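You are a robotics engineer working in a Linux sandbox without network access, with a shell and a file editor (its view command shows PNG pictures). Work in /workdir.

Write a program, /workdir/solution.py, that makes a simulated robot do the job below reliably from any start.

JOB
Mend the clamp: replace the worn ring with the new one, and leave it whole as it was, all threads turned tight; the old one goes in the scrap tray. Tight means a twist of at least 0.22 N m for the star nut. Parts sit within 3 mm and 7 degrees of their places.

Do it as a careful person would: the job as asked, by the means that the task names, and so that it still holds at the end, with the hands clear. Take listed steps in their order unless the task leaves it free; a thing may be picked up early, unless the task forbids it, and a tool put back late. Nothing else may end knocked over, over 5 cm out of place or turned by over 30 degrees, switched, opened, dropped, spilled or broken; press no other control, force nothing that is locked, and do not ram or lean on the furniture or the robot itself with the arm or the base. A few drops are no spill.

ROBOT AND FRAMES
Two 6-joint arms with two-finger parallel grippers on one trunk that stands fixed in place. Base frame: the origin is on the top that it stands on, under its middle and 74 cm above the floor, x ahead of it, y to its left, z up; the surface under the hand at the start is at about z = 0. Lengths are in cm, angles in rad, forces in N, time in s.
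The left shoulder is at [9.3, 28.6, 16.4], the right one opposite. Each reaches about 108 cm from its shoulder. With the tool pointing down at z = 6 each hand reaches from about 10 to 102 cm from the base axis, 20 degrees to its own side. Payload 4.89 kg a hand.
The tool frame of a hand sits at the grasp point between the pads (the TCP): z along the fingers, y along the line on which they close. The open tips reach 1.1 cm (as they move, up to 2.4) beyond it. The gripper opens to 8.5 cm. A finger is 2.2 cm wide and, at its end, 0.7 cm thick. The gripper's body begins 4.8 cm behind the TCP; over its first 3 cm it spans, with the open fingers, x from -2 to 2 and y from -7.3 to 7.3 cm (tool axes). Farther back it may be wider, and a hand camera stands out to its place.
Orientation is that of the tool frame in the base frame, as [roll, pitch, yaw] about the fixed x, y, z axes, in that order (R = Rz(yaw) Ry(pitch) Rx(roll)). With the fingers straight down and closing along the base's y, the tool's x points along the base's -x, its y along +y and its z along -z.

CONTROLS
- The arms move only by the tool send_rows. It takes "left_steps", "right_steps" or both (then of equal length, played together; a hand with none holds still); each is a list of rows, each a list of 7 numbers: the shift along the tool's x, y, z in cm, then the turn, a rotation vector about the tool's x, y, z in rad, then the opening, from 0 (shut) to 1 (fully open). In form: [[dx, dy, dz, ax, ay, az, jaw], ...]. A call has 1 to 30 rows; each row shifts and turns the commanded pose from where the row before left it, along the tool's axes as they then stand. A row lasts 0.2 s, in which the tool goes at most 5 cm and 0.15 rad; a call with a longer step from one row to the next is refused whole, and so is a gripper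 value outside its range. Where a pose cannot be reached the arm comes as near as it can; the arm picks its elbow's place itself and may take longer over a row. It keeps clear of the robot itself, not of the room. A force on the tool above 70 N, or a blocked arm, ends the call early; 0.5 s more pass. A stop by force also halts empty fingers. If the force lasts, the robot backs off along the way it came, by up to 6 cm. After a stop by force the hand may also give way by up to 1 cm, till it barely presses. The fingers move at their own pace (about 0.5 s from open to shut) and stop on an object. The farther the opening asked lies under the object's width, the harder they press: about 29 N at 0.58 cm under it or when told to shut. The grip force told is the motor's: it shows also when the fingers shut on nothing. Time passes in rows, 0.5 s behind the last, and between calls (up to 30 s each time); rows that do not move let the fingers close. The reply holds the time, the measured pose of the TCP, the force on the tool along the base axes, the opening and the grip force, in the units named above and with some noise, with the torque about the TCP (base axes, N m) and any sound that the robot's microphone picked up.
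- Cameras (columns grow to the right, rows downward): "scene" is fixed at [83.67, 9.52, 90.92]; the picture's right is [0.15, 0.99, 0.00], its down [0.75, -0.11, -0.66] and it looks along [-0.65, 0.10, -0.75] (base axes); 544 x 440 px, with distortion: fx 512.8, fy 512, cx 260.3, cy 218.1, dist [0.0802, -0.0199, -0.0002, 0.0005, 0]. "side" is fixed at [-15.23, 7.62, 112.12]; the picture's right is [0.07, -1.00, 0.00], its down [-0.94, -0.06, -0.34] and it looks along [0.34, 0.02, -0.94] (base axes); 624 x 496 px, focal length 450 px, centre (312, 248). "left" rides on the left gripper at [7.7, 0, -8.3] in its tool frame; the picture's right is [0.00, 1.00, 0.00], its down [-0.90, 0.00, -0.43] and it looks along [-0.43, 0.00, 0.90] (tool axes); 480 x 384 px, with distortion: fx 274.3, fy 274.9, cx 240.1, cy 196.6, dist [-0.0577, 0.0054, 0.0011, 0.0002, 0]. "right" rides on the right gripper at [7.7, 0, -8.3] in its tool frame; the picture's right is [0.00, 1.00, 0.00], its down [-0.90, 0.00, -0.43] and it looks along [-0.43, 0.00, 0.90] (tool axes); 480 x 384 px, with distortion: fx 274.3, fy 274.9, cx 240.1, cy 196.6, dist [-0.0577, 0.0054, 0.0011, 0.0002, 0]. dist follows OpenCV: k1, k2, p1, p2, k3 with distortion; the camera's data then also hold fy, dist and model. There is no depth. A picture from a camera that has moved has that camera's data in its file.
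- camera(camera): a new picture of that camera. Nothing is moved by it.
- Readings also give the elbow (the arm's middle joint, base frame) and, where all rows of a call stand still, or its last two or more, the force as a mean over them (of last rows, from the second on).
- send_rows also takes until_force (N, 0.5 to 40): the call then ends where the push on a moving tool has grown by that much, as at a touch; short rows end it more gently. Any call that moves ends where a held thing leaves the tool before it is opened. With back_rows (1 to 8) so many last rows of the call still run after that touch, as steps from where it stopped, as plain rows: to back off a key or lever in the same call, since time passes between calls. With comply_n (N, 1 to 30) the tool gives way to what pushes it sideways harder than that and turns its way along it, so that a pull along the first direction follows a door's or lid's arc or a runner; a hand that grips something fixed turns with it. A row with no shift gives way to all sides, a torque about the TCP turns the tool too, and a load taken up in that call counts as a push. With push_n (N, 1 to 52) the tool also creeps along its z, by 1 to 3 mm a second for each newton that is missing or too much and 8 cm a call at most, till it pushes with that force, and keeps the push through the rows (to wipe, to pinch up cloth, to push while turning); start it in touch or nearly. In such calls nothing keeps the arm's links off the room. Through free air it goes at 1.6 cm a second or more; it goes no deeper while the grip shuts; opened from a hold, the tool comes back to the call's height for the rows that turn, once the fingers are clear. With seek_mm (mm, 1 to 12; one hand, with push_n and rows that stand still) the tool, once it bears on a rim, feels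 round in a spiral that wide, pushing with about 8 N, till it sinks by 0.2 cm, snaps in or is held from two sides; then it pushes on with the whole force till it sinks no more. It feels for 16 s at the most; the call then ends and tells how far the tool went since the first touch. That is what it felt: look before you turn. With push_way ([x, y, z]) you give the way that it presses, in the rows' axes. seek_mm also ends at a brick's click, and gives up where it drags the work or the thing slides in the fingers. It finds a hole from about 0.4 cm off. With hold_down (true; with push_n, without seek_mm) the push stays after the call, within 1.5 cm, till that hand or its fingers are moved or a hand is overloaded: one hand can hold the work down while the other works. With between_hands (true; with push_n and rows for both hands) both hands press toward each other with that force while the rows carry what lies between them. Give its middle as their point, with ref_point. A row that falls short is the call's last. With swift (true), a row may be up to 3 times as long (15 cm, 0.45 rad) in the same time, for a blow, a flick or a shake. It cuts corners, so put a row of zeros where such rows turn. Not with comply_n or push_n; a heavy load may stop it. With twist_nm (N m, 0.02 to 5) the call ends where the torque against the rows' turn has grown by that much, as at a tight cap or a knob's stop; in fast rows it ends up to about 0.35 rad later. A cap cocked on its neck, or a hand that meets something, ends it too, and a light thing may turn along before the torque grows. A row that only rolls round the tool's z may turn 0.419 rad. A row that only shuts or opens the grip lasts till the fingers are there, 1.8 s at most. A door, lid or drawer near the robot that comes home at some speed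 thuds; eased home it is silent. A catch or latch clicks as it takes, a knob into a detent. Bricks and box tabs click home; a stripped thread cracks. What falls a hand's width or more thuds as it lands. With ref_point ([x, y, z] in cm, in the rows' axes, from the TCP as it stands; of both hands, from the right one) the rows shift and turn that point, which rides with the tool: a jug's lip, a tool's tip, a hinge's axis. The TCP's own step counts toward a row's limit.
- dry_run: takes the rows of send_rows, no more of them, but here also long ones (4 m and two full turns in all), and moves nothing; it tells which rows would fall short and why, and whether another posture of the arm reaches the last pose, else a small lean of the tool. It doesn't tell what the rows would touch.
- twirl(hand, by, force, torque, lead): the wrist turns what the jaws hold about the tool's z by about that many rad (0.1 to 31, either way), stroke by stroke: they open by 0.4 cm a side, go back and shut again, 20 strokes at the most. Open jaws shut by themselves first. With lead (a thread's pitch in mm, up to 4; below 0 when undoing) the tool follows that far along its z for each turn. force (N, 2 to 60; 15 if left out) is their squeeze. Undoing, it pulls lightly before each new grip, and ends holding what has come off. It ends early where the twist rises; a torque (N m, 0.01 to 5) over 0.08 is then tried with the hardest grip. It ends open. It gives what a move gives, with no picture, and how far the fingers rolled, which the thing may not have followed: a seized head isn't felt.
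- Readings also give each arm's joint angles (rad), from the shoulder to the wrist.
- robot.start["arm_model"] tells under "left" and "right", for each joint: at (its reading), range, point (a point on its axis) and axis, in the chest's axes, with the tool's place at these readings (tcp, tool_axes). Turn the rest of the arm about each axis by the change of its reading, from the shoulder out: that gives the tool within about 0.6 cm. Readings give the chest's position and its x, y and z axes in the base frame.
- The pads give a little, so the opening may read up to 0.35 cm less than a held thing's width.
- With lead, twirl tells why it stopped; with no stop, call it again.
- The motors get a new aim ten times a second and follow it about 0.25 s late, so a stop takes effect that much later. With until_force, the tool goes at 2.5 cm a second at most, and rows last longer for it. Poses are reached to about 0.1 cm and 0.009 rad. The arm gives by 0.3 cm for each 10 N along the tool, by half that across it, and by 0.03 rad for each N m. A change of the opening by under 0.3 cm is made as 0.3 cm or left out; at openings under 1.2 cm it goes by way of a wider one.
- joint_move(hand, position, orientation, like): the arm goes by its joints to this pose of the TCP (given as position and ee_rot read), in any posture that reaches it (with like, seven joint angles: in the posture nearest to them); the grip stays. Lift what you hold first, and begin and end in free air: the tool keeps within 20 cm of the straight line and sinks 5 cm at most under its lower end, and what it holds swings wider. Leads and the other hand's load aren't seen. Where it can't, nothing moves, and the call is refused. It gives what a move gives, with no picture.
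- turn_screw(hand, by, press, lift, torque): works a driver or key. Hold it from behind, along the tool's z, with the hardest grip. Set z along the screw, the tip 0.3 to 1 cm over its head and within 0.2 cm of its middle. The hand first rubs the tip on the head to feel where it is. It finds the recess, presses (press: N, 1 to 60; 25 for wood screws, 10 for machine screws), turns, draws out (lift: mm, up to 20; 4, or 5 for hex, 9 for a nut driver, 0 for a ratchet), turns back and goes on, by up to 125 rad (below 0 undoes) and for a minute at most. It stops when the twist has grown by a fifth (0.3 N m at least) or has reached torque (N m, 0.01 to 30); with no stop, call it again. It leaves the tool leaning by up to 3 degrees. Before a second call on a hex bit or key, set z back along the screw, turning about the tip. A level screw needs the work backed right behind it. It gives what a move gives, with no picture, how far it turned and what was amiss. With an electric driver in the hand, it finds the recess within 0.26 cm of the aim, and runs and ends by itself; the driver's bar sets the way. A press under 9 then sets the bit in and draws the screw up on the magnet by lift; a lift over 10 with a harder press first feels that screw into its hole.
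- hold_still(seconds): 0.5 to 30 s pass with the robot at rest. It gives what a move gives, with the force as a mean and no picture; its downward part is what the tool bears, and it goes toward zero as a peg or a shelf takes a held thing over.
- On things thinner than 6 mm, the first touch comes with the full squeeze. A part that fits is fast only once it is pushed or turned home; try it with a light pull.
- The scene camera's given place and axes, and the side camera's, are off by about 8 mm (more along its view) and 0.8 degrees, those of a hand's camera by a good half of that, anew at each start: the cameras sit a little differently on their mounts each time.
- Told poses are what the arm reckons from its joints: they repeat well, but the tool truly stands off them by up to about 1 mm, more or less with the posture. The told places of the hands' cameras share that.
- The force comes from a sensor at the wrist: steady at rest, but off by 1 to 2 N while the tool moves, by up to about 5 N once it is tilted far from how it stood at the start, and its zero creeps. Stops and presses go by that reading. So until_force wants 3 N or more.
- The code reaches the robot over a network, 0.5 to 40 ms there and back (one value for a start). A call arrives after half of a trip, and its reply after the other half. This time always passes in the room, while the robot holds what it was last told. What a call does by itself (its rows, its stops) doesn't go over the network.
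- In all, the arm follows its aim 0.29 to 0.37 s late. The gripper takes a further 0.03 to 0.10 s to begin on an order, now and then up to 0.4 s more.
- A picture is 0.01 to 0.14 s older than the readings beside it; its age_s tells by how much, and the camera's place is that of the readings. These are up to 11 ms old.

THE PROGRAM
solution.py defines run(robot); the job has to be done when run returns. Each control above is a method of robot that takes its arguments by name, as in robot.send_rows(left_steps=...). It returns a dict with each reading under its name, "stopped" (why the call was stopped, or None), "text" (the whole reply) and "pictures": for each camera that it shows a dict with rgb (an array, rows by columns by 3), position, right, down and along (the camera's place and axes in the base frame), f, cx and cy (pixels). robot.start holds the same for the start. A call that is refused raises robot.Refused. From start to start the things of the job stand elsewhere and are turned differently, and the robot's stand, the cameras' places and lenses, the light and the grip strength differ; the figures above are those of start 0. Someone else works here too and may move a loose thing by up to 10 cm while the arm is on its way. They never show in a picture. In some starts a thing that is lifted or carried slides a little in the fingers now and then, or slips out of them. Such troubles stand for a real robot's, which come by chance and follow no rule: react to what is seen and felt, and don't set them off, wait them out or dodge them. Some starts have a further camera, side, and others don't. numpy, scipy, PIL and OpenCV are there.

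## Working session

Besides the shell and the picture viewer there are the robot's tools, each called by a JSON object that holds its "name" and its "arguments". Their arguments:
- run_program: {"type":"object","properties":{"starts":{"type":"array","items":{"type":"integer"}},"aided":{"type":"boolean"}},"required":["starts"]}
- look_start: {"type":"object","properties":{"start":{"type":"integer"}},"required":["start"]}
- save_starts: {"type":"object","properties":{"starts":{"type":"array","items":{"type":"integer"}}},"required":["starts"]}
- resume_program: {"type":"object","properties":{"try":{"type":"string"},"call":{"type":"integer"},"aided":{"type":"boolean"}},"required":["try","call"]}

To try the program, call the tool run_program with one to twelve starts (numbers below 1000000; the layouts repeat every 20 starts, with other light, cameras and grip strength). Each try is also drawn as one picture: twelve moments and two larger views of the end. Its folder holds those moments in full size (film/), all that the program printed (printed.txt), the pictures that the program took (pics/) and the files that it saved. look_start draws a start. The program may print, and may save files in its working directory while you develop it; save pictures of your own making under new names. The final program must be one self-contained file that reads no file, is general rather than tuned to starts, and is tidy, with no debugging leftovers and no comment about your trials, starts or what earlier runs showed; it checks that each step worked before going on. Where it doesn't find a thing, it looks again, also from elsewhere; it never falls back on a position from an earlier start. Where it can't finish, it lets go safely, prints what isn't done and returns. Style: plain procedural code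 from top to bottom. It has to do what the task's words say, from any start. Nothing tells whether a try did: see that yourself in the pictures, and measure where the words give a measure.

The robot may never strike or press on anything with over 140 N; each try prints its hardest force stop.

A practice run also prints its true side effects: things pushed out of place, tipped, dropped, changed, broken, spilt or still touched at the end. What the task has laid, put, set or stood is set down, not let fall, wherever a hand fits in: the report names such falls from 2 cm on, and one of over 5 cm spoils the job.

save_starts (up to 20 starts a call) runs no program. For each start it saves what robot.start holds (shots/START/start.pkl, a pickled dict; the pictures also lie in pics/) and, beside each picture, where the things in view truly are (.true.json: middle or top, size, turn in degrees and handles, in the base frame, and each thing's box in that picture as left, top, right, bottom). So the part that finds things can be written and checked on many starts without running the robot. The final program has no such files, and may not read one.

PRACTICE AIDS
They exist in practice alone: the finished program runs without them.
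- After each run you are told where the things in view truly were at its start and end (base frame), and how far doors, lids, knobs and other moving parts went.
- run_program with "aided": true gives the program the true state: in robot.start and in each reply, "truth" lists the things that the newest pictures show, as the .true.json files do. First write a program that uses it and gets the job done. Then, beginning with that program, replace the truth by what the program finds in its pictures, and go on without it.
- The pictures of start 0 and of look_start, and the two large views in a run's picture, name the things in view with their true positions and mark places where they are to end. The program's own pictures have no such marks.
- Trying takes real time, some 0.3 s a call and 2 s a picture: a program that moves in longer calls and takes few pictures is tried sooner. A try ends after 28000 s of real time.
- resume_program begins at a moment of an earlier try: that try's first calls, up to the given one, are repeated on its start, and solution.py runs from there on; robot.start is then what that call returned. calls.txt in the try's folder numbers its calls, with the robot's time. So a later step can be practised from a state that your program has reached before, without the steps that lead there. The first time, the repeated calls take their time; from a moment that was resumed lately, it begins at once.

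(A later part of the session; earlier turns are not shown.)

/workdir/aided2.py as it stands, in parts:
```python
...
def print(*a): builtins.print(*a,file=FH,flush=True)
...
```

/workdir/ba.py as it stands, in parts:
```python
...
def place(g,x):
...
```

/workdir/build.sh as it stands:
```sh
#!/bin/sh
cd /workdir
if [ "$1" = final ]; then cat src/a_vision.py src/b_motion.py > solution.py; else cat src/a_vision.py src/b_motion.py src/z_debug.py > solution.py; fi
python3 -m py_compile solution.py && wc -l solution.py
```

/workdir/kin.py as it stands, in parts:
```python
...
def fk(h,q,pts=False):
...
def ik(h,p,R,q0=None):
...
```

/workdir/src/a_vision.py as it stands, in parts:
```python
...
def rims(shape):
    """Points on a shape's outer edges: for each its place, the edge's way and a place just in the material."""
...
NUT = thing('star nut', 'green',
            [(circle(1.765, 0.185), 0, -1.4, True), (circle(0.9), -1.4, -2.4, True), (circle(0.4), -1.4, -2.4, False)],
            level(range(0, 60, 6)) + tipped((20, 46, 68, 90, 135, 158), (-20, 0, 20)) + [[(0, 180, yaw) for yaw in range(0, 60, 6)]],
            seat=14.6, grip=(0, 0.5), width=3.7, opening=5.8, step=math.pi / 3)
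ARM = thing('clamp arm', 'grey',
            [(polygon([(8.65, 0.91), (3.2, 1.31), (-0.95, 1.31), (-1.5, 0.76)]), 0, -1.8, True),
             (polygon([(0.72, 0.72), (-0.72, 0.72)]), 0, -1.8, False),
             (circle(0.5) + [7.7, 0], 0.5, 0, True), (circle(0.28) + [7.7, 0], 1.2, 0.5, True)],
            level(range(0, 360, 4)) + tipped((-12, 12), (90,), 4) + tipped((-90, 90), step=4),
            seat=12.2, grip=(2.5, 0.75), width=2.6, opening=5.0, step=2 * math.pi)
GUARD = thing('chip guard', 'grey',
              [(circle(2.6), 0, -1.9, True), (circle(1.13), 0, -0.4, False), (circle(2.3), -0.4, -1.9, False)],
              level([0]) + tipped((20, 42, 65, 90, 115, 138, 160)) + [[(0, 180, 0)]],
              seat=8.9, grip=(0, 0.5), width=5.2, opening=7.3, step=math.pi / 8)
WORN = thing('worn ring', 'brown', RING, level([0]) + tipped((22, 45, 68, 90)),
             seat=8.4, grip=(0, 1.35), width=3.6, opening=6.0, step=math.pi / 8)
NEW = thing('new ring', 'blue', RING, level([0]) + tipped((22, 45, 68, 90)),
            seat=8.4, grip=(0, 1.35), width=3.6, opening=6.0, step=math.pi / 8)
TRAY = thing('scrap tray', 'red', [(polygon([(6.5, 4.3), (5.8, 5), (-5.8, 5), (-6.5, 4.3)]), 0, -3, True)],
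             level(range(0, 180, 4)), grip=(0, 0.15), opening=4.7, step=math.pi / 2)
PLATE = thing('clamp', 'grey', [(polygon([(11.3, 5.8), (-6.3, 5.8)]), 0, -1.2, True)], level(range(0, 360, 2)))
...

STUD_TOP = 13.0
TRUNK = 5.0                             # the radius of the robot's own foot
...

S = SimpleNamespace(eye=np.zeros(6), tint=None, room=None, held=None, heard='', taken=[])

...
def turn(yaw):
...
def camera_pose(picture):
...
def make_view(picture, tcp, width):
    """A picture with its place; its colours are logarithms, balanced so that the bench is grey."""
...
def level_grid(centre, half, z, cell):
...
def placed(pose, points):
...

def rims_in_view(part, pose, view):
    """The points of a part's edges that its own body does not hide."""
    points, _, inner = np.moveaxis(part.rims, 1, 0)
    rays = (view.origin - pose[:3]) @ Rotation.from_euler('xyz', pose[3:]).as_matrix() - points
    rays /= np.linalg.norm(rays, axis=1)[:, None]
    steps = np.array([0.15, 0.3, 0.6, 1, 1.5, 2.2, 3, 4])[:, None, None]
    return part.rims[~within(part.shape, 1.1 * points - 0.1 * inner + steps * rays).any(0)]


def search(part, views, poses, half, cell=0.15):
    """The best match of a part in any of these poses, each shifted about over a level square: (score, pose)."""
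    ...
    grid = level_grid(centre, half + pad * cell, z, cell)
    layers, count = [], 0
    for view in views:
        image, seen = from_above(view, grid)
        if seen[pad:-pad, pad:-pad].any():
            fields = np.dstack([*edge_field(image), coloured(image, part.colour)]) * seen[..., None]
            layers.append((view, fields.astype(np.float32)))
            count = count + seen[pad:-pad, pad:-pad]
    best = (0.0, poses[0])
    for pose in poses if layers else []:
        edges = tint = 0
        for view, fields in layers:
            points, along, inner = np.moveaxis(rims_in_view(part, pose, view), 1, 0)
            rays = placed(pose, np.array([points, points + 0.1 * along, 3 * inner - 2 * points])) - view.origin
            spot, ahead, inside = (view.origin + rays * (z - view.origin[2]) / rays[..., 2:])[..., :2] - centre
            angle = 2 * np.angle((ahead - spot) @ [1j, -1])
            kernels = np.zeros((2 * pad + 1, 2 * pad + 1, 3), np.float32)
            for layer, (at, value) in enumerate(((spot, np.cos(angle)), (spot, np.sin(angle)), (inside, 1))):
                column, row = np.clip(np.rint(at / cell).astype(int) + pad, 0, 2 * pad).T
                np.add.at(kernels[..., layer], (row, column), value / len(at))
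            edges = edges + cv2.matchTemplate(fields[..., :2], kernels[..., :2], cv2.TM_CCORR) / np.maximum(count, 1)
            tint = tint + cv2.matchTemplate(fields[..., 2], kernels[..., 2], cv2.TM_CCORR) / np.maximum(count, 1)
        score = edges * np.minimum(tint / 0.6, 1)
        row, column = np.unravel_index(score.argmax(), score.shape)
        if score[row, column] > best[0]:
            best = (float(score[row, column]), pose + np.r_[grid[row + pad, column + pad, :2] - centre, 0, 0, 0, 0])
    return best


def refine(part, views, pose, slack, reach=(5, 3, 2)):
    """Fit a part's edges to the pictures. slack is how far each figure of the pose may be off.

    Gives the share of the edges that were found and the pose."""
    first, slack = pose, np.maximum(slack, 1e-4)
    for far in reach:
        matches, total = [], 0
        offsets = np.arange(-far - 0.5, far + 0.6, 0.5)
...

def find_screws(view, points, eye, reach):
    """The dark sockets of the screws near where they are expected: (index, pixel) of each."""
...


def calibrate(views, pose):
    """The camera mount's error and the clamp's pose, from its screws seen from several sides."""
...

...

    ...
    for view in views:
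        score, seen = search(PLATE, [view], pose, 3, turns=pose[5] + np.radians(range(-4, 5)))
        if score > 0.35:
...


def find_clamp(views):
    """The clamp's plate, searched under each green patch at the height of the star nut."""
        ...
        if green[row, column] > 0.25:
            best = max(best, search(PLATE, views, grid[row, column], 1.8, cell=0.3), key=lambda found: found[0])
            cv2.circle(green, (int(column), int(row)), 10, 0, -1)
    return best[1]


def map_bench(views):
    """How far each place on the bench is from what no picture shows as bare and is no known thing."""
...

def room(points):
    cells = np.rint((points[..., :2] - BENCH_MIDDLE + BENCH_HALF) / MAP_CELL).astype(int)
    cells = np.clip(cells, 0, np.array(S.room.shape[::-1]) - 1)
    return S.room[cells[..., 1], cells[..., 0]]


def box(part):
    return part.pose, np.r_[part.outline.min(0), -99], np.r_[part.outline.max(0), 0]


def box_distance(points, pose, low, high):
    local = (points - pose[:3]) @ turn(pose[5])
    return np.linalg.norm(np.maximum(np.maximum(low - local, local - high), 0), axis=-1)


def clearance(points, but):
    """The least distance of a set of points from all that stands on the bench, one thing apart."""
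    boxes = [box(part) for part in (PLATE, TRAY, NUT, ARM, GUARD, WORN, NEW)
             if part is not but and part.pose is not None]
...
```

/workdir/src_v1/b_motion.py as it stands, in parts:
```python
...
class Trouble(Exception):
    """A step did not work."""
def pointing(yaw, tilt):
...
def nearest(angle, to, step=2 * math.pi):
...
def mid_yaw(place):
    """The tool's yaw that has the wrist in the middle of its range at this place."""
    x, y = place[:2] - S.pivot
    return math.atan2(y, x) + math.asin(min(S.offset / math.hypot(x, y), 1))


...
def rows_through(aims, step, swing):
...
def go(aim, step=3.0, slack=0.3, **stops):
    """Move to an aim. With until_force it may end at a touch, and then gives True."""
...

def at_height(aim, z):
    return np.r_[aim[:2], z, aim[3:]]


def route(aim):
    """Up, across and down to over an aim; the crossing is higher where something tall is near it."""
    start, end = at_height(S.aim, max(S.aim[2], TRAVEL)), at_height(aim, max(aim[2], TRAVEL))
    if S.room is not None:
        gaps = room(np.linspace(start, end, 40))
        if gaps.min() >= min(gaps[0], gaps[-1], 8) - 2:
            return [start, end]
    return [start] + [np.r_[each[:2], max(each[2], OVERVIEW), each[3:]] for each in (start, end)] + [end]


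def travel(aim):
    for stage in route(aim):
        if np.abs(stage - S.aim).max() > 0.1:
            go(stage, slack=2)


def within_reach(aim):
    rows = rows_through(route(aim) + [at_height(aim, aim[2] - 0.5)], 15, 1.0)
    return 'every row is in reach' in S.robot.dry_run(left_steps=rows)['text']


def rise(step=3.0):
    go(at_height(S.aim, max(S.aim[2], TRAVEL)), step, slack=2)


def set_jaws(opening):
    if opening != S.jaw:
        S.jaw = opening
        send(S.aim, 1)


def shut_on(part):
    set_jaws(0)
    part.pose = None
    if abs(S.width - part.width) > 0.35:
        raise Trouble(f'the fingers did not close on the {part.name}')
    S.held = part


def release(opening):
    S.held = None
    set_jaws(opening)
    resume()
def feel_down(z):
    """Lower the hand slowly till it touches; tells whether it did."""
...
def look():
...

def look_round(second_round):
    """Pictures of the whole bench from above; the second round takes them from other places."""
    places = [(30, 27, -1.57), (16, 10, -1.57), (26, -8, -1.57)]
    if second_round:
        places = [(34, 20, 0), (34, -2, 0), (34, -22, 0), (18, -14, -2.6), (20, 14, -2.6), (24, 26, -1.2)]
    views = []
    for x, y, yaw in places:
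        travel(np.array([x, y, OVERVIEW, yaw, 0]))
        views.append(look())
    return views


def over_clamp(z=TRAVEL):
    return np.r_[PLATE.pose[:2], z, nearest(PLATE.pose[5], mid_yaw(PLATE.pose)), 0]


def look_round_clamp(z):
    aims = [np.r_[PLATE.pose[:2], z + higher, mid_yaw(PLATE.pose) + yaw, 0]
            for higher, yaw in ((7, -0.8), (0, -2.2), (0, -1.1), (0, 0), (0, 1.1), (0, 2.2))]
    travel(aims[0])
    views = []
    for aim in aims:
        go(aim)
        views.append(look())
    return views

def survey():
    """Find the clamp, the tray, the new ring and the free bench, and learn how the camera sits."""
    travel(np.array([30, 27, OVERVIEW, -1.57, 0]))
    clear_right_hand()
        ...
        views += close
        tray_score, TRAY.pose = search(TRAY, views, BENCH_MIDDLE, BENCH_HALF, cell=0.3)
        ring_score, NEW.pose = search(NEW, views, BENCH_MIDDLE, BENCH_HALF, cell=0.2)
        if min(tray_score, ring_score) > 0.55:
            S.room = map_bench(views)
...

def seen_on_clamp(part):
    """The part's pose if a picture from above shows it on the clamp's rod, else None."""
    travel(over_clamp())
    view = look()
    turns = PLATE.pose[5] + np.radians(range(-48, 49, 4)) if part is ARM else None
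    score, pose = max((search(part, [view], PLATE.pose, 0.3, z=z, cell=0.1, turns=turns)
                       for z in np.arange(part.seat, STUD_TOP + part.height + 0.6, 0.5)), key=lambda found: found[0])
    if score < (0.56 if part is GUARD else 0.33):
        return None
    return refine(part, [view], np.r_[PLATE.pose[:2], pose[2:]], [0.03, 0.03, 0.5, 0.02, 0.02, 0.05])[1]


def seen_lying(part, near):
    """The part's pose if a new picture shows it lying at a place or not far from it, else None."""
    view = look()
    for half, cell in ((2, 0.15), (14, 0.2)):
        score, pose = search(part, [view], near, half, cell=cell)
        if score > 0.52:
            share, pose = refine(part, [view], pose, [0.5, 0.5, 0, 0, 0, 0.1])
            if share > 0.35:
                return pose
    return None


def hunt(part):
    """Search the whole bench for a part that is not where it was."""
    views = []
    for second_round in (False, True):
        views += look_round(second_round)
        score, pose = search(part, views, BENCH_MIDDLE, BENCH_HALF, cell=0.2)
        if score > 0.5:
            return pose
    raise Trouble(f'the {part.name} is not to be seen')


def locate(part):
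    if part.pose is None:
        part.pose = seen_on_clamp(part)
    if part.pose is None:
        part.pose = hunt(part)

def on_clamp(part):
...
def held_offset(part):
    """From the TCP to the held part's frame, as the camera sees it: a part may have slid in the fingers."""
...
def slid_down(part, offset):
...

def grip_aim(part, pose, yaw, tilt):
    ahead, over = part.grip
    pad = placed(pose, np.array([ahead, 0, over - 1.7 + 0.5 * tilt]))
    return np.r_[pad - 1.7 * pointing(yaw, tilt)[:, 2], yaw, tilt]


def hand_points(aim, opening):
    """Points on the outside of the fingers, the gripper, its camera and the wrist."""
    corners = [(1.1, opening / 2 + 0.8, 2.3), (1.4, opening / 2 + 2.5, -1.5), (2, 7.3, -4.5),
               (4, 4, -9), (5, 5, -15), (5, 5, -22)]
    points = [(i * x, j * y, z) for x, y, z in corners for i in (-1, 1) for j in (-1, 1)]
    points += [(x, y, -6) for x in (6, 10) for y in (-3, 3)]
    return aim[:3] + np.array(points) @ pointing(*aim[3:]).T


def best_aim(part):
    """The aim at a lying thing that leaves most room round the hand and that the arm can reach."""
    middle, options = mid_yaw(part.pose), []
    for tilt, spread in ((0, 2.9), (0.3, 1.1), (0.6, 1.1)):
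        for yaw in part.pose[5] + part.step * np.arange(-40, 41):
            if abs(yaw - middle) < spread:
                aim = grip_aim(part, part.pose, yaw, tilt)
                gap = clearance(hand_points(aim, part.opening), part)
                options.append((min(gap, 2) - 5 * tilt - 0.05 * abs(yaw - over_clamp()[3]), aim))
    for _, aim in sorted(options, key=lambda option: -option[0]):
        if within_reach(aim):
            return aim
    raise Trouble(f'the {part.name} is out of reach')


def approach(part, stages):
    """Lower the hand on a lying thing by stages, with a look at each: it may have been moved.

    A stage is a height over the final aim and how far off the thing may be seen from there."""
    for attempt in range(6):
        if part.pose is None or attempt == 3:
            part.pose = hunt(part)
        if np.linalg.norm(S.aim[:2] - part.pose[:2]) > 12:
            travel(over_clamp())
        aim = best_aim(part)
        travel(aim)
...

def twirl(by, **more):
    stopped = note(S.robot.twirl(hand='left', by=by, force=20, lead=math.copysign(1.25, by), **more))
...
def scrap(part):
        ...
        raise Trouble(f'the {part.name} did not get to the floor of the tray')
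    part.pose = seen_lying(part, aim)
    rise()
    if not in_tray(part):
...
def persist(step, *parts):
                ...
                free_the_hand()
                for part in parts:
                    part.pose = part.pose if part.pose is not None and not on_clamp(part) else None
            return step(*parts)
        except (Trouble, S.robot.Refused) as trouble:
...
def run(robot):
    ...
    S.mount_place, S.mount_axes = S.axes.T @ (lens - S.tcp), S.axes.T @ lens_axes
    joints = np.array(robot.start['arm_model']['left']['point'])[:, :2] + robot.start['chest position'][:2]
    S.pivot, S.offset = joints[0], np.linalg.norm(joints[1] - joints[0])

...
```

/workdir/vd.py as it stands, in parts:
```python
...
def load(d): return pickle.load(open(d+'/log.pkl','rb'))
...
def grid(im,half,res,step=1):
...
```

```bash
cd /workdir && python3 - <<'E'
p='src/a_vision.py'; s=open(p).read()
def rep(a,b,n=1):
    global s
    assert s.count(a)>=1,a
    s=s.replace(a,b)
def between(a,b,new):
    global s
    i=s.index(a); j=s.index(b,i) if b else len(s); s=s[:i]+new+s[j:]
between("STUD_TOP = 13.0","S = SimpleNamespace",'''STUD_TOP, LEAFLET_TOP = 13.0, 27.0
WALL = 63.0                             # how far to the left of the clamp the arm may come
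TRUNK = 5.0                             # the radius of the robot's own foot
UPPER_ARM, FOREARM, WRIST, HAND, JOINT = 42.5, 39.2, 10.0, 24.2, 6.0    # lengths, and a joint's radius
LEANS = (-0.5, 1.1)                     # how far the hand can lean on the bench, camera down and up

BENCH_MIDDLE, BENCH_HALF, MAP_CELL = (22, 2), (30, 44), 0.25
TRAVEL, OVERVIEW = 18.0, 36.0           # heights of the TCP: over the clamp, over everything

''')
rep("held=None, heard=''","held=None, upright=0.0, heard=''")
rep('''def rims_in_view(part''','''def shifted(poses, place):
    return poses + np.r_[place[:2], 0, 0, 0, 0]


def axis(pose):
    return Rotation.from_euler('xyz', pose[3:]).as_matrix()[:, 2]


def lean(pose):
    return math.acos(np.clip(axis(pose)[2], -1, 1))


def rims_in_view(part''')
rep('''    best = (0.0, poses[0])
''','''    trust = np.where(room(grid[pad:-pad, pad:-pad]) > 0, 1, 0.7) if S.room is not None else 1
    best = (0.0, poses[0])
''')
rep("score = edges * np.minimum(tint / 0.6, 1)","score = edges * np.minimum(tint / 0.6, 1) * trust")
rep('''def refine(part''','''def search_bench(part, views, poses):
    """The best match in each square of the bench, the best of them first."""
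    squares = level_grid(BENCH_MIDDLE, (20, 40), 0, 20).reshape(-1, 3)
    return sorted((search(part, views, shifted(poses, square), 10.5, 0.25) for square in squares), key=lambda found: -found[0])


def refine(part''')
rep('''def find_screws''','''def how_it_lies(part, views, place):
    """The pose near a place, upright or not, that explains the most edges in the pictures; None if none does."""
    best = (0, None)
    for poses in part.rests:
        score, pose = search(part, views, shifted(poses, place), 2.5)
        if score > 0.35:
            share, pose = refine(part, views, pose, [0.5, 0.5, 0.3, 0.15, 0.15, 0.15])
            evidence = (share - 0.35) * sum(len(rims_in_view(part, pose, view)) for view in views)
            if share > 0.5 and evidence > best[0]:
                best = (evidence, pose * [1, 1, 1, 0, 0, 1] if lean(pose) < 0.13 else pose)
    return best[1]


def find_screws''')
rep("search(PLATE, [view], pose, 3, turns=pose[5] + np.radians(range(-4, 5)))","search(PLATE, [view], turned(pose, np.radians(range(-4, 5))), 3)")
rep('''def axis(pose):''','''def turned(pose, yaws):
    return pose + np.outer(yaws, [0, 0, 0, 0, 0, 1])


def axis(pose):''')
rep('''            best = max(best, search(PLATE, views, grid[row, column], 1.8, cell=0.3), key=lambda found: found[0])
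''','''            poses = turned(np.r_[grid[row, column, :2], PLATE.height, 0, 0, 0], PLATE.rests[0][:, 5])
            best = max(best, search(PLATE, views, poses, 1.8, 0.3), key=lambda found: found[0])
''')
between("def room(points):","def box(part)",'''def room(points):
    """How far points are from the tall things. The leaflet, which faces the robot, leans back."""
    gaps = [points[..., 2] - LEAFLET_TOP]
    for slope in (0, 0.4):
        places = points[..., :2] - points[..., 2:] * [slope, 0]
        cells = np.rint((places - BENCH_MIDDLE + BENCH_HALF) / MAP_CELL).astype(int)
        cells = np.clip(cells, 0, np.array(S.room.shape[::-1]) - 1)
        gaps.append(S.room[cells[..., 1], cells[..., 0]])
    return np.max(gaps, axis=0)


''')
between("def box(part)","def clearance",'''def box(part):
    """An upright box round a thing: its pose and its lowest and highest corner."""
    body = placed(part.pose * [0, 0, 0, 1, 1, 0], part.rims[:, 0])
    return part.pose, np.r_[body.min(0)[:2], -99], body.max(0)


def box_distance(points, pose, low, high):
    local = (points - pose[:3]) @ turn(pose[5])
    return np.linalg.norm(np.maximum(np.maximum(low - local, local - high), 0), axis=-1)


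''')
open(p,'w').write(s)

p='src/b_motion.py'; s=open(p).read()
rep("x, y = place[:2] - S.pivot","x, y = place[:2] - S.pivot[:2]")
between("def at_height(aim, z):","def rise(",'''def at_height(aim, z):
    return np.r_[aim[:2], z, aim[3:]]


def over_clamp(z=TRAVEL):
    return np.r_[PLATE.pose[:2], z, nearest(PLATE.pose[5], mid_yaw(PLATE.pose)), 0]


def hand_points(aim, opening):
    """Points on the outside of the fingers, the gripper and its camera."""
    corners = [(1.1, opening / 2 + 0.8, 2.3), (1.4, opening / 2 + 2.5, -1.5), (2, 7.3, -4.5),
               (4, 4, -9), (5, 5, -15), (5, 5, -22)]
    points = [(i * x, j * y, z) for x, y, z in corners for i in (-1, 1) for j in (-1, 1)]
    points += [(x, y, -6) for x in (6, 10) for y in (-3, 3)]
    return aim[:3] + np.array(points) @ pointing(*aim[3:]).T


def arm_gaps(aim):
    """With the hand at an aim: how far the wrist's joints are from bench and leaflet, and the arm from the wall."""
    along = pointing(*aim[3:])[:, 2]
    last = aim[:3] - HAND * along
    out, left, up = turn(mid_yaw(last)).T
    middle = last - WRIST * np.cross(along, left) / np.linalg.norm(np.cross(along, left))
    first = middle + S.offset * left
    reach = first - S.pivot
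    span = np.linalg.norm(reach)
    raised = math.atan2(reach[2], reach @ out) + math.acos(
        np.clip((UPPER_ARM ** 2 + span ** 2 - FOREARM ** 2) / (2 * UPPER_ARM * span), -1, 1))
    elbow = S.pivot + UPPER_ARM * (math.cos(raised) * out + math.sin(raised) * up)
    joints = np.array([last, middle, first + 2 * left, elbow + 5 * left, elbow - (S.offset + 5) * left])
    gaps = np.minimum(joints[:, 2], np.where(joints[:, 0] > PLATE.pose[0], room(joints), 99))
    return gaps.min() - JOINT, PLATE.pose[1] + WALL - joints[:, 1].max() - JOINT


def along_the_way(stages):
    return np.vstack([np.linspace(*pair, 8) for pair in zip(stages, stages[1:])])


def route(aim):
    """The stages to over an aim. A long way leads over the clamp, and high up if it nears something tall."""
    stages = [at_height(each, max(each[2], TRAVEL)) for each in (S.aim, aim)]
    if S.room is not None:
        if np.linalg.norm((aim - S.aim)[:2]) > 12 and all(np.linalg.norm((each - over_clamp())[:2]) > 5 for each in stages):
            stages.insert(1, over_clamp(max(TRAVEL + 2, min(aim[2], S.aim[2]))))
        gaps = [min(room(hand_points(each, S.jaw)).min(), arm_gaps(each)[0]) for each in along_the_way(stages)]
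        if min(gaps) >= min(gaps[0], gaps[-1], 2) - 1:
            return stages
    return stages[:1] + [at_height(each, max(each[2], OVERVIEW)) for each in stages] + stages[-1:]


def travel(aim):
    for stage in route(aim):
        if np.abs(stage - S.aim).max() > 0.1:
            go(stage, slack=2)


def within_reach(aim):
    if min(arm_gaps(aim)) < 0:
        return False
    stages = route(aim) + [at_height(aim, aim[2] - 0.5)]
    return (min(arm_gaps(each)[1] for each in along_the_way(stages)) > -1
            and 'every row is in reach' in S.robot.dry_run(left_steps=rows_through(stages, 15, 1.0))['text'])


''')
between("def shut_on(part):","def release",'''def upright_tilt(pose, aim):
    """The hand's tilt at which a part, taken in this pose with this aim, is upright."""
    x, _, z = pointing(*aim[3:]).T @ axis(pose)
    return round(math.atan2(x, -z), 1)


def shut_on(part):
    set_jaws(0)
    part.pose = None
    if abs(S.width - part.width) > 0.35:
        raise Trouble(f'the fingers did not close on the {part.name}')
    S.held = part


''')
rep("    S.held = None\n    set_jaws(opening)","    S.held, S.upright = None, 0.0\n    set_jaws(opening)")
between("def look_round(second_round):","def survey():",'''def look_round(second_round):
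    """Pictures of the whole bench from above; the second round takes them from other places."""
    places = [(34, 27, -1.57), (22, 5, -2.2), (26, -8, -1.57)]
    if second_round:
        places = [(18, -14, -2.6), (34, -22, 0), (34, -2, 0), (34, 20, 0), (26, 10, -2.9), (30, 30, -1.2)]
    views = []
    for x, y, yaw in places:
        travel(np.array([x, y, OVERVIEW, yaw, 0]))
        views.append(look())
    return views


def look_round_clamp(z):
    aims = [np.r_[PLATE.pose[:2], z + higher, mid_yaw(PLATE.pose) + yaw, 0]
            for higher, yaw in ((7, -0.8), (0, -2.2), (0, -1.1), (0, 0), (0, 1.1), (0, 2.2))]
    travel(aims[0])
    views = []
    for aim in aims:
        go(aim)
        views.append(look())
    return views


''')
rep("    travel(np.array([30, 27, OVERVIEW, -1.57, 0]))","    travel(np.array([34, 27, OVERVIEW, -1.57, 0]))")
rep('''        tray_score, TRAY.pose = search(TRAY, views, BENCH_MIDDLE, BENCH_HALF, cell=0.3)
        ring_score, NEW.pose = search(NEW, views, BENCH_MIDDLE, BENCH_HALF, cell=0.2)
''','''        tray_score, TRAY.pose = search_bench(TRAY, views, TRAY.rests[0])[0]
        ring_score, NEW.pose = search_bench(NEW, views, NEW.rests[0])[0]
''')
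between("def seen_on_clamp(part):","def locate(part)",'''def seen_on_clamp(part):
    """The part's pose if a picture from above shows it on the clamp's rod, else None."""
    travel(over_clamp())
    view = look()
    yaws = np.radians(range(-48, 49, 4)) if part is ARM else part.rests[0][:, 5]
    score, pose = max((search(part, [view], turned(np.r_[PLATE.pose[:2], z, PLATE.pose[3:]], yaws), 0.3, 0.1)
                       for z in np.arange(part.seat, STUD_TOP + part.height + 0.6, 0.5)), key=lambda found: found[0])
    if score < (0.56 if part is GUARD else 0.33):
        return None
    return refine(part, [view], np.r_[PLATE.pose[:2], pose[2:]], [0.03, 0.03, 0.5, 0.02, 0.02, 0.05])[1]


def seen_lying(part, expected):
    """The part's pose if a new picture shows it lying as expected, give or take a little, else None."""
    view = look()
    score, pose = search(part, [view], turned(expected, part.rests[0][:, 5]), 2.5)
    share, pose = refine(part, [view], pose, [0.5, 0.5, 0, 0, 0, 0.1])
    return pose if score > 0.45 and share > 0.35 else None


def examine(part, place):
    """Look at a place from three sides, from as near as the hand gets: the part's pose there, or None."""
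    for spot in np.linspace(place[:2], PLATE.pose[:2], 11):
        aims = [np.r_[spot, TRAVEL + 1, mid_yaw(spot) + yaw, 0] for yaw in (-1.5, 0, 1.5)]
        if all(room(hand_points(aim, S.jaw)).min() > 1 and within_reach(aim) for aim in aims):
            break
    if not S.held:
        set_jaws(8.5)
    views = []
    for aim in aims:
        travel(aim)
        go(aim)
        views.append(look())
    return how_it_lies(part, views, place)


def hunt(part):
    """Search the whole bench for a part that is not where it was, and examine the best matches."""
    views = []
    for second_round in (False, True):
        views += look_round(second_round)
        for score, rough in search_bench(part, views, np.vstack([poses[::2] for poses in part.rests]))[:3]:
            pose = examine(part, placed(rough, part.middle)) if score > 0.25 else None
            if pose is not None:
                return pose
    raise Trouble(f'the {part.name} is not to be seen')


''')
between("def grip_aim(part","def twirl(",'''def grip_aim(part, pose, yaw, tilt):
    """The aim that has the fingers' pads on a part and their tips off the bench."""
    ahead, over = part.grip
    pad = placed(pose, np.array([ahead, 0, over - 1.7]))
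    pad[2] = max(pad[2], 0.6 * math.cos(tilt) + math.sin(abs(tilt)) + 0.1)
    return np.r_[pad - 1.7 * pointing(yaw, tilt)[:, 2], yaw, tilt]


def best_aim(part):
    """The aim at a lying thing that the arm reaches, that leaves room round the hand and lets it be set upright."""
    yaws = part.pose[5] + part.step * np.arange(-40, 41)
    if lean(part.pose) > 0.1 and part is not ARM:
        yaws = np.r_[yaws, math.atan2(*axis(part.pose)[1::-1]) + math.pi * np.arange(-2, 3)]
    options = []
    for yaw in yaws[np.abs(yaws - mid_yaw(part.pose)) < 2.9]:
        askew = abs(pointing(yaw, 0)[:, 1] @ axis(part.pose))
        for tilt in (0, 0.3, 0.6, LEANS[0]) if askew < 0.35 else ():
            aim = grip_aim(part, part.pose, yaw, tilt)
            upright = upright_tilt(part.pose, aim)
            gap = min(clearance(hand_points(aim, part.opening), part), 2)
            cost = 5 * abs(tilt) + 10 * askew + 10 * max(abs(upright - np.clip(upright, *LEANS)) - 0.3, 0)
            options.append((cost - gap + 0.05 * abs(yaw - over_clamp()[3]) + 5 * (gap == 0), aim))
    for _, aim in sorted(options, key=lambda option: option[0]):
        if within_reach(aim):
            return aim
    raise Trouble(f'the {part.name} is out of reach')


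def push_over(part):
    """Tip the clamp arm off its side, with the shut fingers high against its top face."""
    for yaw in (nearest(part.pose[5] + half, mid_yaw(part.pose)) for half in (0, math.pi)):
        start, end = (np.r_[placed(part.pose, np.array([2.5, 0, over]))[:2], 4.2, yaw, 0] for over in (2, -1.5))
        if within_reach(start):
            travel(start)
            set_jaws(0)
            if not go(start, step=1, until_force=5):
                go(end, step=0.3, until_force=8)
            rise()
            return


def approach(part, stages):
    """Lower the hand on a lying thing by stages, with a look at each: it may have been moved.

    A stage is a height over the final aim and how far off the thing may be seen from there."""
    for _ in range(6):
        if part.pose is None:
            part.pose = hunt(part)
        if part is ARM and lean(part.pose) > 0.6:
            push_over(part)
        else:
            aim = best_aim(part)
            travel(aim)
            if not S.held:
                set_jaws(part.opening)
            for over, allowed in stages:
                touched = go(at_height(aim, min(aim[2] + over, TRAVEL)), step=1, slack=2 if over > 10 else 0.3, until_force=5)
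                pose = None if touched else seen_lying(part, part.pose)
                if pose is None:
                    break
                swing = nearest(pose[5] - part.pose[5], 0, part.step)
                old, aim, part.pose = aim, grip_aim(part, pose, aim[3] + swing, aim[4]), pose
                if np.linalg.norm((aim - old)[:2]) > allowed or abs(swing) > allowed / 2:
                    break
            else:
                go(at_height(aim, S.aim[2]), step=1)
                return aim
            rise()
        part.pose = examine(part, placed(part.pose, part.middle))
    raise Trouble(f'the hand did not get to the {part.name}')


def set_down(aim, opening):
    """Lower the held part till it bears, and let go if that is at the height of the aim."""
    landed = go(at_height(aim, aim[2] + 4), step=1, until_force=5) or feel_down(aim[2] - 0.9)
    if landed and S.tcp[2] > aim[2] + 0.9:
        landed = S.tcp[2] - (1 if aim[4] else slid_down(S.held, held_offset(S.held))) < aim[2] + 0.7
    if landed:
        release(opening)
    go(at_height(aim, max(aim[2] + 6, S.aim[2])))
    return landed


def free_spot(part, tilt):
    """The pose near the clamp, and the aim, to set the held part down with room all round."""
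    rest = min((poses[0] for poses in part.rests), key=lambda pose: abs(lean(pose) - abs(S.upright - tilt)))
    spots = level_grid(PLATE.pose[:2], 30, 0, 1.5).reshape(-1, 1, 3)
    options = []
    for swing in (0, 0.8, -0.8, 1.57):
        yaw = over_clamp()[3] + swing
        pose = np.r_[0, 0, rest[2:5], yaw]
        aims = [grip_aim(part, pose, yaw, each) for each in sorted({0, tilt}, key=abs)]
        hands = np.vstack([hand_points(aim, part.opening) for aim in aims])
        foot = clearance(spots + placed(pose, part.rims[::8, 0]) * [1, 1, 0], part)
        gap = np.minimum.reduce([clearance(spots + hands, part) - 2, foot - 4,
                                 np.linalg.norm(spots[:, 0], axis=1) - 15,
                                 np.linalg.norm((spots[:, 0] - S.pivot)[:, :2], axis=1) - 29])
        cost = np.linalg.norm(spots[:, 0, :2] - PLATE.pose[:2], axis=1) - 10 * np.minimum(gap, 0) - 2 * np.minimum(foot, 7)
        options += [(cost[i] + 3 * abs(swing), shifted(pose, spots[i, 0]), aims + np.r_[spots[i, 0], 0, 0])
                    for i in np.argsort(cost)[:150]]
    for _, pose, aims in sorted(options, key=lambda option: option[0]):
        if all(min(arm_gaps(aim)) > 1.5 for aim in aims) and all(within_reach(aim) for aim in aims):
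            return pose, aims[-1]
    raise Trouble(f'there is no free place for the {part.name}')


def park(part):
    """Set the held part down on the bench, as nearly upright as the hand can lean."""
    for _ in range(3):
        pose, aim = free_spot(part, float(np.clip(S.upright, *LEANS)))
        travel(aim)
        if set_down(aim, part.opening):
            part.pose = None if aim[4] else seen_lying(part, pose)
            rise()
            if part.pose is None:
                part.pose = examine(part, placed(pose, part.middle))
            return
        S.taken.append((pose, (-3, -3, -99), (9 if part is ARM else 3, 3, 3)))
    raise Trouble(f'the {part.name} could not be set down')


def pick_up(part):
    """Take a part off the bench, upright. One that has fallen over, or needs a leaning hand, is first set down anew."""
    for _ in range(6):
        aim = approach(part, ((16, 2), (5, 0.8), (0, 0.3)))
        S.upright = upright_tilt(part.pose, aim)
        shut_on(part)
        rise(step=2)
        if not aim[4] and not S.upright:
            return
        park(part)
    raise Trouble(f'the {part.name} cannot be taken upright')


''')
rep('''    travel(aim)
    set_jaws(part.opening)
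    if go(aim, step=1, until_force=5):''','''    travel(aim)
    release(part.opening)
    if go(aim, step=1, until_force=5):''')
rep("    part.pose = seen_lying(part, aim)\n","    part.pose = seen_lying(part, np.r_[aim[:2], part.height + 0.4, 0, 0, 0])\n")
rep('''                for part in parts:
                    part.pose = part.pose if part.pose is not None and not on_clamp(part) else None
''','''                for part in parts:
                    part.pose = None
''')
rep('''    joints = np.array(robot.start['arm_model']['left']['point'])[:, :2] + robot.start['chest position'][:2]
''','''    joints = np.array(robot.start['arm_model']['left']['point']) + robot.start['chest position']
''')
open(p,'w').write(s)
E
./build.sh && cat > t8.py <<'E'
import pickle,glob
exec(open('src/a_vision.py').read()); exec(open('src/b_motion.py').read())
np.set_printoptions(precision=1,suppress=True,linewidth=220)
from kin import fk,ik
st=pickle.load(open('shots/0/start.pkl','rb'))
joints = np.array(st['arm_model']['left']['point']) + st['chest position']
S.pivot, S.offset = joints[0], np.linalg.norm(joints[1] - joints[0]); print(S.pivot,S.offset)
s=pickle.load(open('runs/023_start0/state.pkl','rb')); S.room=s['room']; PLATE.pose=s['plate']
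print('contact',arm_gaps(np.array([1.65,16.68,21.29,-1.57,0])))
for a in ([22.5,8,18,-1.57,0],[20,10,3,-1,1.1],[30,0,3,-2,-0.5],[30,0,3,1,0.6]):
    a=np.array(a,float); q,c=ik('left',a[:3],pointing(*a[3:]),q0=[0.7,-0.3,0,2.2,1.9,1.57,0.7+a[3]]); P=fk('left',q,True); print(a,round(c,3),P[3],P[4],P[5],arm_gaps(a))
PLATE.pose[1]=-2
for z in (18,36):
    print('z',z,'wall gap for clamp y=-2; rows x, cols y=-5..40')
    for x in range(0,41,5): print(x,np.array([arm_gaps(np.array([x,y,z,-1.57,0]))[1] for y in range(-5,41,5)]))
pl=[(55,40,0),(34, 27, -1.57), (22, 5, -2.2), (26, -8, -1.57),(18, -14, -2.6), (34, -22, 0), (34, -2, 0), (34, 20, 0), (26, 10, -2.9), (30, 30, -1.2),(27.5,-2,-1)]
for a,b in zip(pl,pl[1:]): print(a,b,'%.1f'%min(arm_gaps(e)[1] for e in along_the_way([np.array([p[0],p[1],36,p[2],0]) for p in (a,b)])), 'wrist %.2f'%(b[2]-mid_yaw(np.array(b[:2],float))))
for i in range(20): print(pickle.load(open(f'shots/{i}/start.pkl','rb'))['left_position'],end=' ')
E
python3 t8.py
```

```text
1149 solution.py
[ 6.   41.99 16.4 ] 13.800362314084369
contact (np.float64(39.489999999999995), np.float64(-4.1640513269759225))
[22.5   8.   18.   -1.57  0.  ] 0.0 [-2.31 48.86 57.52] [23.94 24.09 42.21] [15.23 14.86 42.21] (np.float64(9.200000000000003), np.float64(11.945961051249547))
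[20.  10.   3.  -1.   1.1] 0.0 [20.92 23.67 51.74] [38.27  3.61 22.87] [28.67 -4.69 22.87] (np.float64(1.75), np.float64(37.43213867425196))
[30.   0.   3.  -2.  -0.5] 0.0 [14.89 36.22 57.57] [32.3  26.5  23.81] [26.11 15.42 23.81] (np.float64(5.844573974609375), np.float64(23.63304297844347))
[30.   0.   3.   1.   0.6] 0.0 [15.96 36.28 57.33] [34.08 27.31 23.74] [28.44 15.93 23.74] (np.float64(3.9468994140625), np.float64(23.45442962873056))
z 18 wall gap for clamp y=-2; rows x, cols y=-5..40
0 [ 12.02   6.64   0.89  -5.22 -11.53 -17.53 -21.61 -10.41 -18.36 -28.72]
5 [ 11.13   5.78   0.13  -5.71 -11.37 -15.75 -15.17   4.51   2.07 -10.43]
10 [ 10.8    5.67   0.39  -4.81  -9.34 -11.65  -7.28  13.18  11.25  15.  ]
15 [11.    6.21  1.47 -2.92 -6.26 -6.99 -1.77 12.06 18.21 15.  ]
20 [11.61  7.24  3.08 -0.53 -2.92 -2.87  1.63 10.72 12.9  15.  ]
25 [12.51  8.56  4.93  1.96  0.18  0.44  3.81 10.26  9.3   9.41]
30 [13.58 10.    6.82  4.3   2.85  2.99  5.29  9.97  7.88  6.38]
35 [14.72 11.46  8.6   6.37  5.04  4.93  6.32  9.23  7.09  4.75]
40 [15.87 12.84 10.21  8.14  6.81  6.4   7.05  8.72  6.58  3.72]
z 36 wall gap for clamp y=-2; rows x, cols y=-5..40
0 [  8.37   3.2   -1.91  -6.9  -11.6  -15.7  -18.34  -8.84 -16.05 -25.3 ]
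5 [  7.56   2.48  -2.48  -7.15 -11.21 -13.9  -12.61   4.8    2.58  -8.75]
10 [  7.36   2.5   -2.11  -6.2   -9.28 -10.22  -5.64  13.18  11.25  15.  ]
15 [ 7.71  3.17 -0.97 -4.39 -6.51 -6.17 -0.82 12.06 18.21 15.  ]
20 [ 8.51  4.33  0.67 -2.14 -3.54 -2.62  2.1  10.72 12.9  15.  ]
25 [ 9.62  5.81  2.58  0.24 -0.75  0.23  3.94 10.26  9.3   9.41]
30 [10.95  7.45  4.56  2.53  1.7   2.47  5.19  9.95  7.88  6.38]
35 [12.38  9.13  6.48  4.63  3.81  4.25  6.1   9.31  7.09  4.75]
40 [13.85 10.78  8.29  6.51  5.59  5.66  6.78  8.86  6.58  3.72]
(55, 40, 0) (34, 27, -1.57) 2.1 wrist -1.53
(34, 27, -1.57) (22, 5, -2.2) 0.0 wrist -1.39
(22, 5, -2.2) (26, -8, -1.57) 1.4 wrist -0.64
(26, -8, -1.57) (18, -14, -2.6) 12.3 wrist -1.48
(18, -14, -2.6) (34, -22, 0) 16.6 wrist 0.96
(34, -22, 0) (34, -2, 0) 10.0 wrist 0.74
(34, -2, 0) (34, 20, 0) 3.4 wrist 0.27
(34, 20, 0) (26, 10, -2.9) 0.7 wrist -2.26
(26, 10, -2.9) (30, 30, -1.2) 0.3 wrist -1.28
(30, 30, -1.2) (27.5, -2, -1) 1.2 wrist -0.17
[55.56, 40.39, 36.7] [55.98, 3.52, 36.34] [46.99, 30.71, 42.05] [50.78, 42.29, 35.46] [52.47, 19.78, 35.75] [59.53, 19.62, 33.62] [49.47, 42.37, 36.14] [53.96, 15.4, 33.87] [45.57, 32.76, 36.13] [51.1, 23.28, 39.65] [40.92, 44.32, 42.62] [50.55, 24.26, 36.03] [53.95, 34.76, 40.85] [52.95, 49.54, 32.53] [63.97, 47.0, 33.42] [42.59, 42.11, 40.7] [55.52, 29.14, 33.05] [55.95, 3.25, 37.99] [59.94, 47.91, 33.05] [51.2, 22.91, 37.43] 
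```

```bash
cd /workdir && sed -i 's/places = \[(34, 27, -1.57), (22, 5, -2.2), (26, -8, -1.57)\]/places = [(34, 27, -1.57), (28, -8, -1.57), (18, -1, 1.0)]/; s/(34, 20, 0), (26, 10, -2.9), (30, 30, -1.2)\]/(34, 30, 0), (32, 12, -2.9)]/' src/b_motion.py && cat > t9.py <<'E'
import pickle,time,sys,glob
from multiprocessing import Pool
exec(open('src/a_vision.py').read()); exec(open('src/b_motion.py').read())
cv2.setNumThreads(1)
np.set_printoptions(precision=2,suppress=True,linewidth=200)
P={'star nut':NUT,'clamp arm':ARM,'chip guard':GUARD,'new ring':NEW,'worn ring':WORN,'scrap tray':TRAY}
st=pickle.load(open('shots/0/start.pkl','rb'))
o,A=camera_pose(st['pictures']['left']); R=Rotation.from_euler('xyz',st['left_ee_rot']).as_matrix()
S.mount_place=R.T@(o-st['left_position']); S.mount_axes=R.T@A
def V(e): return make_view(e['pic'],np.array(e['read']['left_position']),e['read']['left_width'])
def T(t):
    p=P[t['name']]; y=math.radians(t['yaw']); c=np.array(t['centre'],float)
    if p is ARM: return np.r_[c+[-3.56*math.cos(y),-3.56*math.sin(y),0.3],0,0,y]
    return np.r_[c+[0,0,p.height/2],0,0,y]
def one(d):
    out=[]; L=pickle.load(open(d+'/log.pkl','rb')); S.tint=None; S.eye=np.zeros(6); S.room=None; t0=time.time()
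    vs=[V(e) for e in L[:9]]; tr={t['name']:t for e in L[:9] for t in e['truth']}
    PLATE.pose=find_clamp(vs[:3]); f=calibrate(vs[3:],PLATE.pose); S.eye,PLATE.pose=f
    out.append(('clamp',d,*(PLATE.pose[:2]-tr['star nut']['centre'][:2]),time.time()-t0)); t0=time.time()
    for p in (TRAY,NEW):
        r=search_bench(p,vs,p.rests[0]); p.pose=r[0][1]
        out.append(('survey '+p.name,d,r[0][0],max(s for s,x in r if np.linalg.norm((x-p.pose)[:2])>6),np.linalg.norm(p.pose[:2]-tr[p.name]['centre'][:2]),time.time()-t0)); t0=time.time()
    S.room=map_bench(vs); n=0
    for i,e in enumerate(L[9:60],9):
        tr.update({t['name']:t for t in e['truth']}); v=V(e); tcp=np.array(e['read']['left_position'])
        if 'seen_on_clamp' in e['name']:
            on={k:abs(T(t)[:2]-PLATE.pose[:2]).max()<1 and t['centre'][2]>6 for k,t in tr.items() if k in P}
            order=['new ring','chip guard','clamp arm','star nut']; top=max([j for j,k in enumerate(order) if on.get(k)],default=-1)
            for j in (top,top+1):
                if 0<=j<4:
                    p=P[order[j]]; yaws = np.radians(range(-48, 49, 4)) if p is ARM else p.rests[0][:, 5]
                    score, pose = max((search(p, [v], turned(np.r_[PLATE.pose[:2], z, PLATE.pose[3:]], yaws), 0.3, 0.1) for z in np.arange(p.seat, STUD_TOP + p.height + 0.6, 0.5)), key=lambda found: found[0])
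                    q,y=refine(p, [v], np.r_[PLATE.pose[:2], pose[2:]], [0.03, 0.03, 0.5, 0.02, 0.02, 0.05])
                    out.append((('on ' if j==top else 'off ')+p.name,d,score,q,y[2]-p.seat))
        if 'seen_lying' in e['name']:
            k=min((k for k in tr if k in P and (k=='scrap tray')==('scrap_approach' in e['name'])),key=lambda k:np.linalg.norm(np.array(tr[k]['centre'][:2])-tcp[:2])); p=P[k]; x=T(tr[k])
            if np.linalg.norm(np.array(tr[k]['centre'][:2])-tcp[:2])>4 or tr[k].get('tilt',0)>5: continue
            s,y=search(p,[v],turned(x+[0.5,-0.4,0,0,0,0],p.rests[0][:,5]),2.5); q,y=refine(p,[v],y,[.5,.5,0,0,0,.1])
            out.append((f"lying {k} {'far' if tcp[2]>14 else 'mid' if tcp[2]>6 else 'near'}",d,s,q,np.linalg.norm((y-x)[:2])))
            y=search(p,[v],turned(x+[7,0,0,0,0,0],p.rests[0][:,5]),2.5); q=refine(p,[v],y[1],[.5,.5,0,0,0,.1])[0]
            out.append((f"absent {k}",d,y[0],q))
        if 'held_offset' in e['name'] and 'slide_on' in e['name']:
            k=min((k for k in tr if k in P),key=lambda k:np.linalg.norm(np.array(tr[k]['centre'])-tcp)); p=P[k]
            S.tcp=tcp; S.aim=np.r_[tcp,-math.pi/2,0]; globals()['look']=lambda: v
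            out.append(('held '+k,d,*(held_offset(p)+tcp-T(tr[k])[:3])))
    return out
if __name__=='__main__':
    ds=sorted(sum((glob.glob(g) for g in sys.argv[1:]),[])); R={}
    for o in Pool(4).map(one,ds):
        for r in o: R.setdefault(r[0],[]).append(r[2:])
    for k,v in sorted(R.items()):
        v=np.array(v); print(f'{k:24}',len(v),'min',v.min(0),'mean',v.mean(0),'max',v.max(0))
E
nproc; OMP_NUM_THREADS=1 timeout 570 python3 t9.py 'runs/018_*' 'runs/022_*'
```

```text
2multiprocessing.pool.RemoteTraceback: 
"""
Traceback (most recent call last):
  File "/workdir/t9.py", line 18, in one
    PLATE.pose=find_clamp(vs[:3]); f=calibrate(vs[3:],PLATE.pose); S.eye,PLATE.pose=f
                                                                   ^^^^^^^^^^^^^^^^
TypeError: cannot unpack non-iterable NoneType object
"""

The above exception was the direct cause of the following exception:

Traceback (most recent call last):
  File "/workdir/t9.py", line 49, in <module>
    for o in Pool(4).map(one,ds):
             ~~~~~~~~~~~^^^^^^^^
TypeError: cannot unpack non-iterable NoneType object
```

```bash
cd /workdir && cat > t10.py <<'E'
from t9 import *
import t9
for d in sorted(glob.glob('runs/018_*'))[:12]:
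    L=pickle.load(open(d+'/log.pkl','rb')); S.tint=None; S.eye=np.zeros(6); S.room=None; t0=time.time()
    vs=[V(e) for e in L[:9]]; tr={t['name']:t for e in L[:9] for t in e['truth']}
    p=find_clamp(vs[:3]); t1=time.time()
    print(d,p,tr['star nut']['centre'],'%.1f'%(t1-t0),[round(search(PLATE,[v],turned(p,np.radians(range(-4,5))),3)[0],2) for v in vs[3:]] if p is not None else None, calibrate(vs[3:],p) if p is not None else None,[e['name'][-20:] for e in L[2:4]],flush=True)
E
timeout 500 python3 t10.py
```

```text
runs/018_start41 [27.4  -2.2   1.2   0.    0.   -1.57] [27.5, -2.0, 13.4] 2.4 [0.78, 0.66, 0.78, 0.55, 0.65, 0.75] (array([ 0.05, -0.29, -0.06,  0.  ,  0.  ,  0.  ]), array([27.52, -1.99,  1.2 ,  0.  ,  0.  , -1.57])) ['rvey_look_round_look', 'ook_round_clamp_look']
runs/018_start42 [52.6  19.4   1.2   0.    0.   -1.71] [27.5, 3.0, 13.4] 4.9 [0.21, 0.0, 0.0, 0.07, 0.31, 0.0] None ['rvey_look_round_look', 'ook_round_clamp_look']
runs/018_start43 [27.7  12.5   1.2   0.    0.   -1.57] [27.5, 13.0, 13.4] 1.8 [0.84, 0.63, 0.81, 0.64, 0.64, 0.75] (array([ 0.23, -0.17,  0.04,  0.  , -0.01, -0.  ]), array([27.54, 12.94,  1.2 ,  0.  ,  0.  , -1.57])) ['rvey_look_round_look', 'ook_round_clamp_look']
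runs/018_start45 [18.1   2.9   1.2   0.    0.   -1.57] [17.5, 3.0, 13.4] 3.4 [0.78, 0.58, 0.68, 0.63, 0.58, 0.69] (array([-0.28, -0.05,  0.26,  0.  , -0.  , -0.  ]), array([17.53,  2.96,  1.2 ,  0.  ,  0.  , -1.57])) ['rvey_look_round_look', 'ook_round_clamp_look']
runs/018_start46 [28.   12.8   1.2   0.    0.   -1.54] [27.5, 13.0, 13.4] 1.7 [0.81, 0.63, 0.76, 0.61, 0.62, 0.72] (array([-0.15, -0.05, -0.04,  0.  , -0.01, -0.  ]), array([27.55, 12.93,  1.2 ,  0.  ,  0.  , -1.57])) ['rvey_look_round_look', 'ook_round_clamp_look']
runs/018_start47 [27.4  -1.9   1.2   0.    0.   -1.61] [27.5, -2.0, 13.4] 2.7 [0.72, 0.63, 0.69, 0.53, 0.56, 0.63] (array([-0.05, -0.1 ,  0.16, -0.  ,  0.  ,  0.  ]), array([27.48, -2.05,  1.2 ,  0.  ,  0.  , -1.58])) ['rvey_look_round_look', 'ook_round_clamp_look']
runs/018_start48 [22.6   8.    1.2   0.    0.   -1.54] [22.5, 8.0, 13.4] 2.0 [0.65, 0.56, 0.61, 0.54, 0.52, 0.59] (array([ 0.24, -0.41,  0.44, -0.  , -0.  , -0.  ]), array([22.59,  7.9 ,  1.2 ,  0.  ,  0.  , -1.57])) ['rvey_look_round_look', 'ook_round_clamp_look']
runs/018_start49 [22.9   4.1   1.2   0.    0.   -1.57] [22.5, 3.0, 13.4] 1.6 [0.86, 0.72, 0.85, 0.67, 0.65, 0.63] (array([-0.28,  0.46, -0.11, -0.01, -0.  ,  0.  ]), array([22.49,  2.95,  1.2 ,  0.  ,  0.  , -1.58])) ['rvey_look_round_look', 'ook_round_clamp_look']
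runs/018_start50 [22.6  13.4   1.2   0.    0.   -1.61] [22.5, 13.0, 13.4] 3.7 [0.67, 0.55, 0.7, 0.58, 0.54, 0.61] (array([-0.26,  0.37,  0.62, -0.  ,  0.  ,  0.  ]), array([22.46, 12.9 ,  1.2 ,  0.  ,  0.  , -1.57])) ['rvey_look_round_look', 'ook_round_clamp_look']
runs/018_start51 [28.3   3.2   1.2   0.    0.   -1.57] [27.5, 3.0, 13.4] 4.7 [0.82, 0.7, 0.86, 0.7, 0.64, 0.8] (array([-0.38,  0.1 , -0.29, -0.  , -0.01, -0.  ]), array([27.53,  2.98,  1.2 ,  0.  ,  0.  , -1.58])) ['rvey_look_round_look', 'ook_round_clamp_look']
runs/018_start53 [22.3   7.7   1.2   0.    0.   -1.57] [22.5, 8.0, 13.4] 4.1 [0.58, 0.51, 0.57, 0.46, 0.52, 0.53] (array([ 0.31, -0.15,  1.01,  0.02, -0.  , -0.  ]), array([22.51,  7.97,  1.2 ,  0.  ,  0.  , -1.57])) ['rvey_look_round_look', 'ook_round_clamp_look']
runs/018_start54 [22.3   8.    1.2   0.    0.   -1.61] [22.5, 8.0, 13.4] 3.4 [0.57, 0.5, 0.58, 0.46, 0.52, 0.55] (array([-0.16, -0.12,  0.76,  0.  ,  0.  ,  0.  ]), array([22.52,  8.  ,  1.2 ,  0.  ,  0.  , -1.58])) ['rvey_look_round_look', 'ook_round_clamp_look']
```

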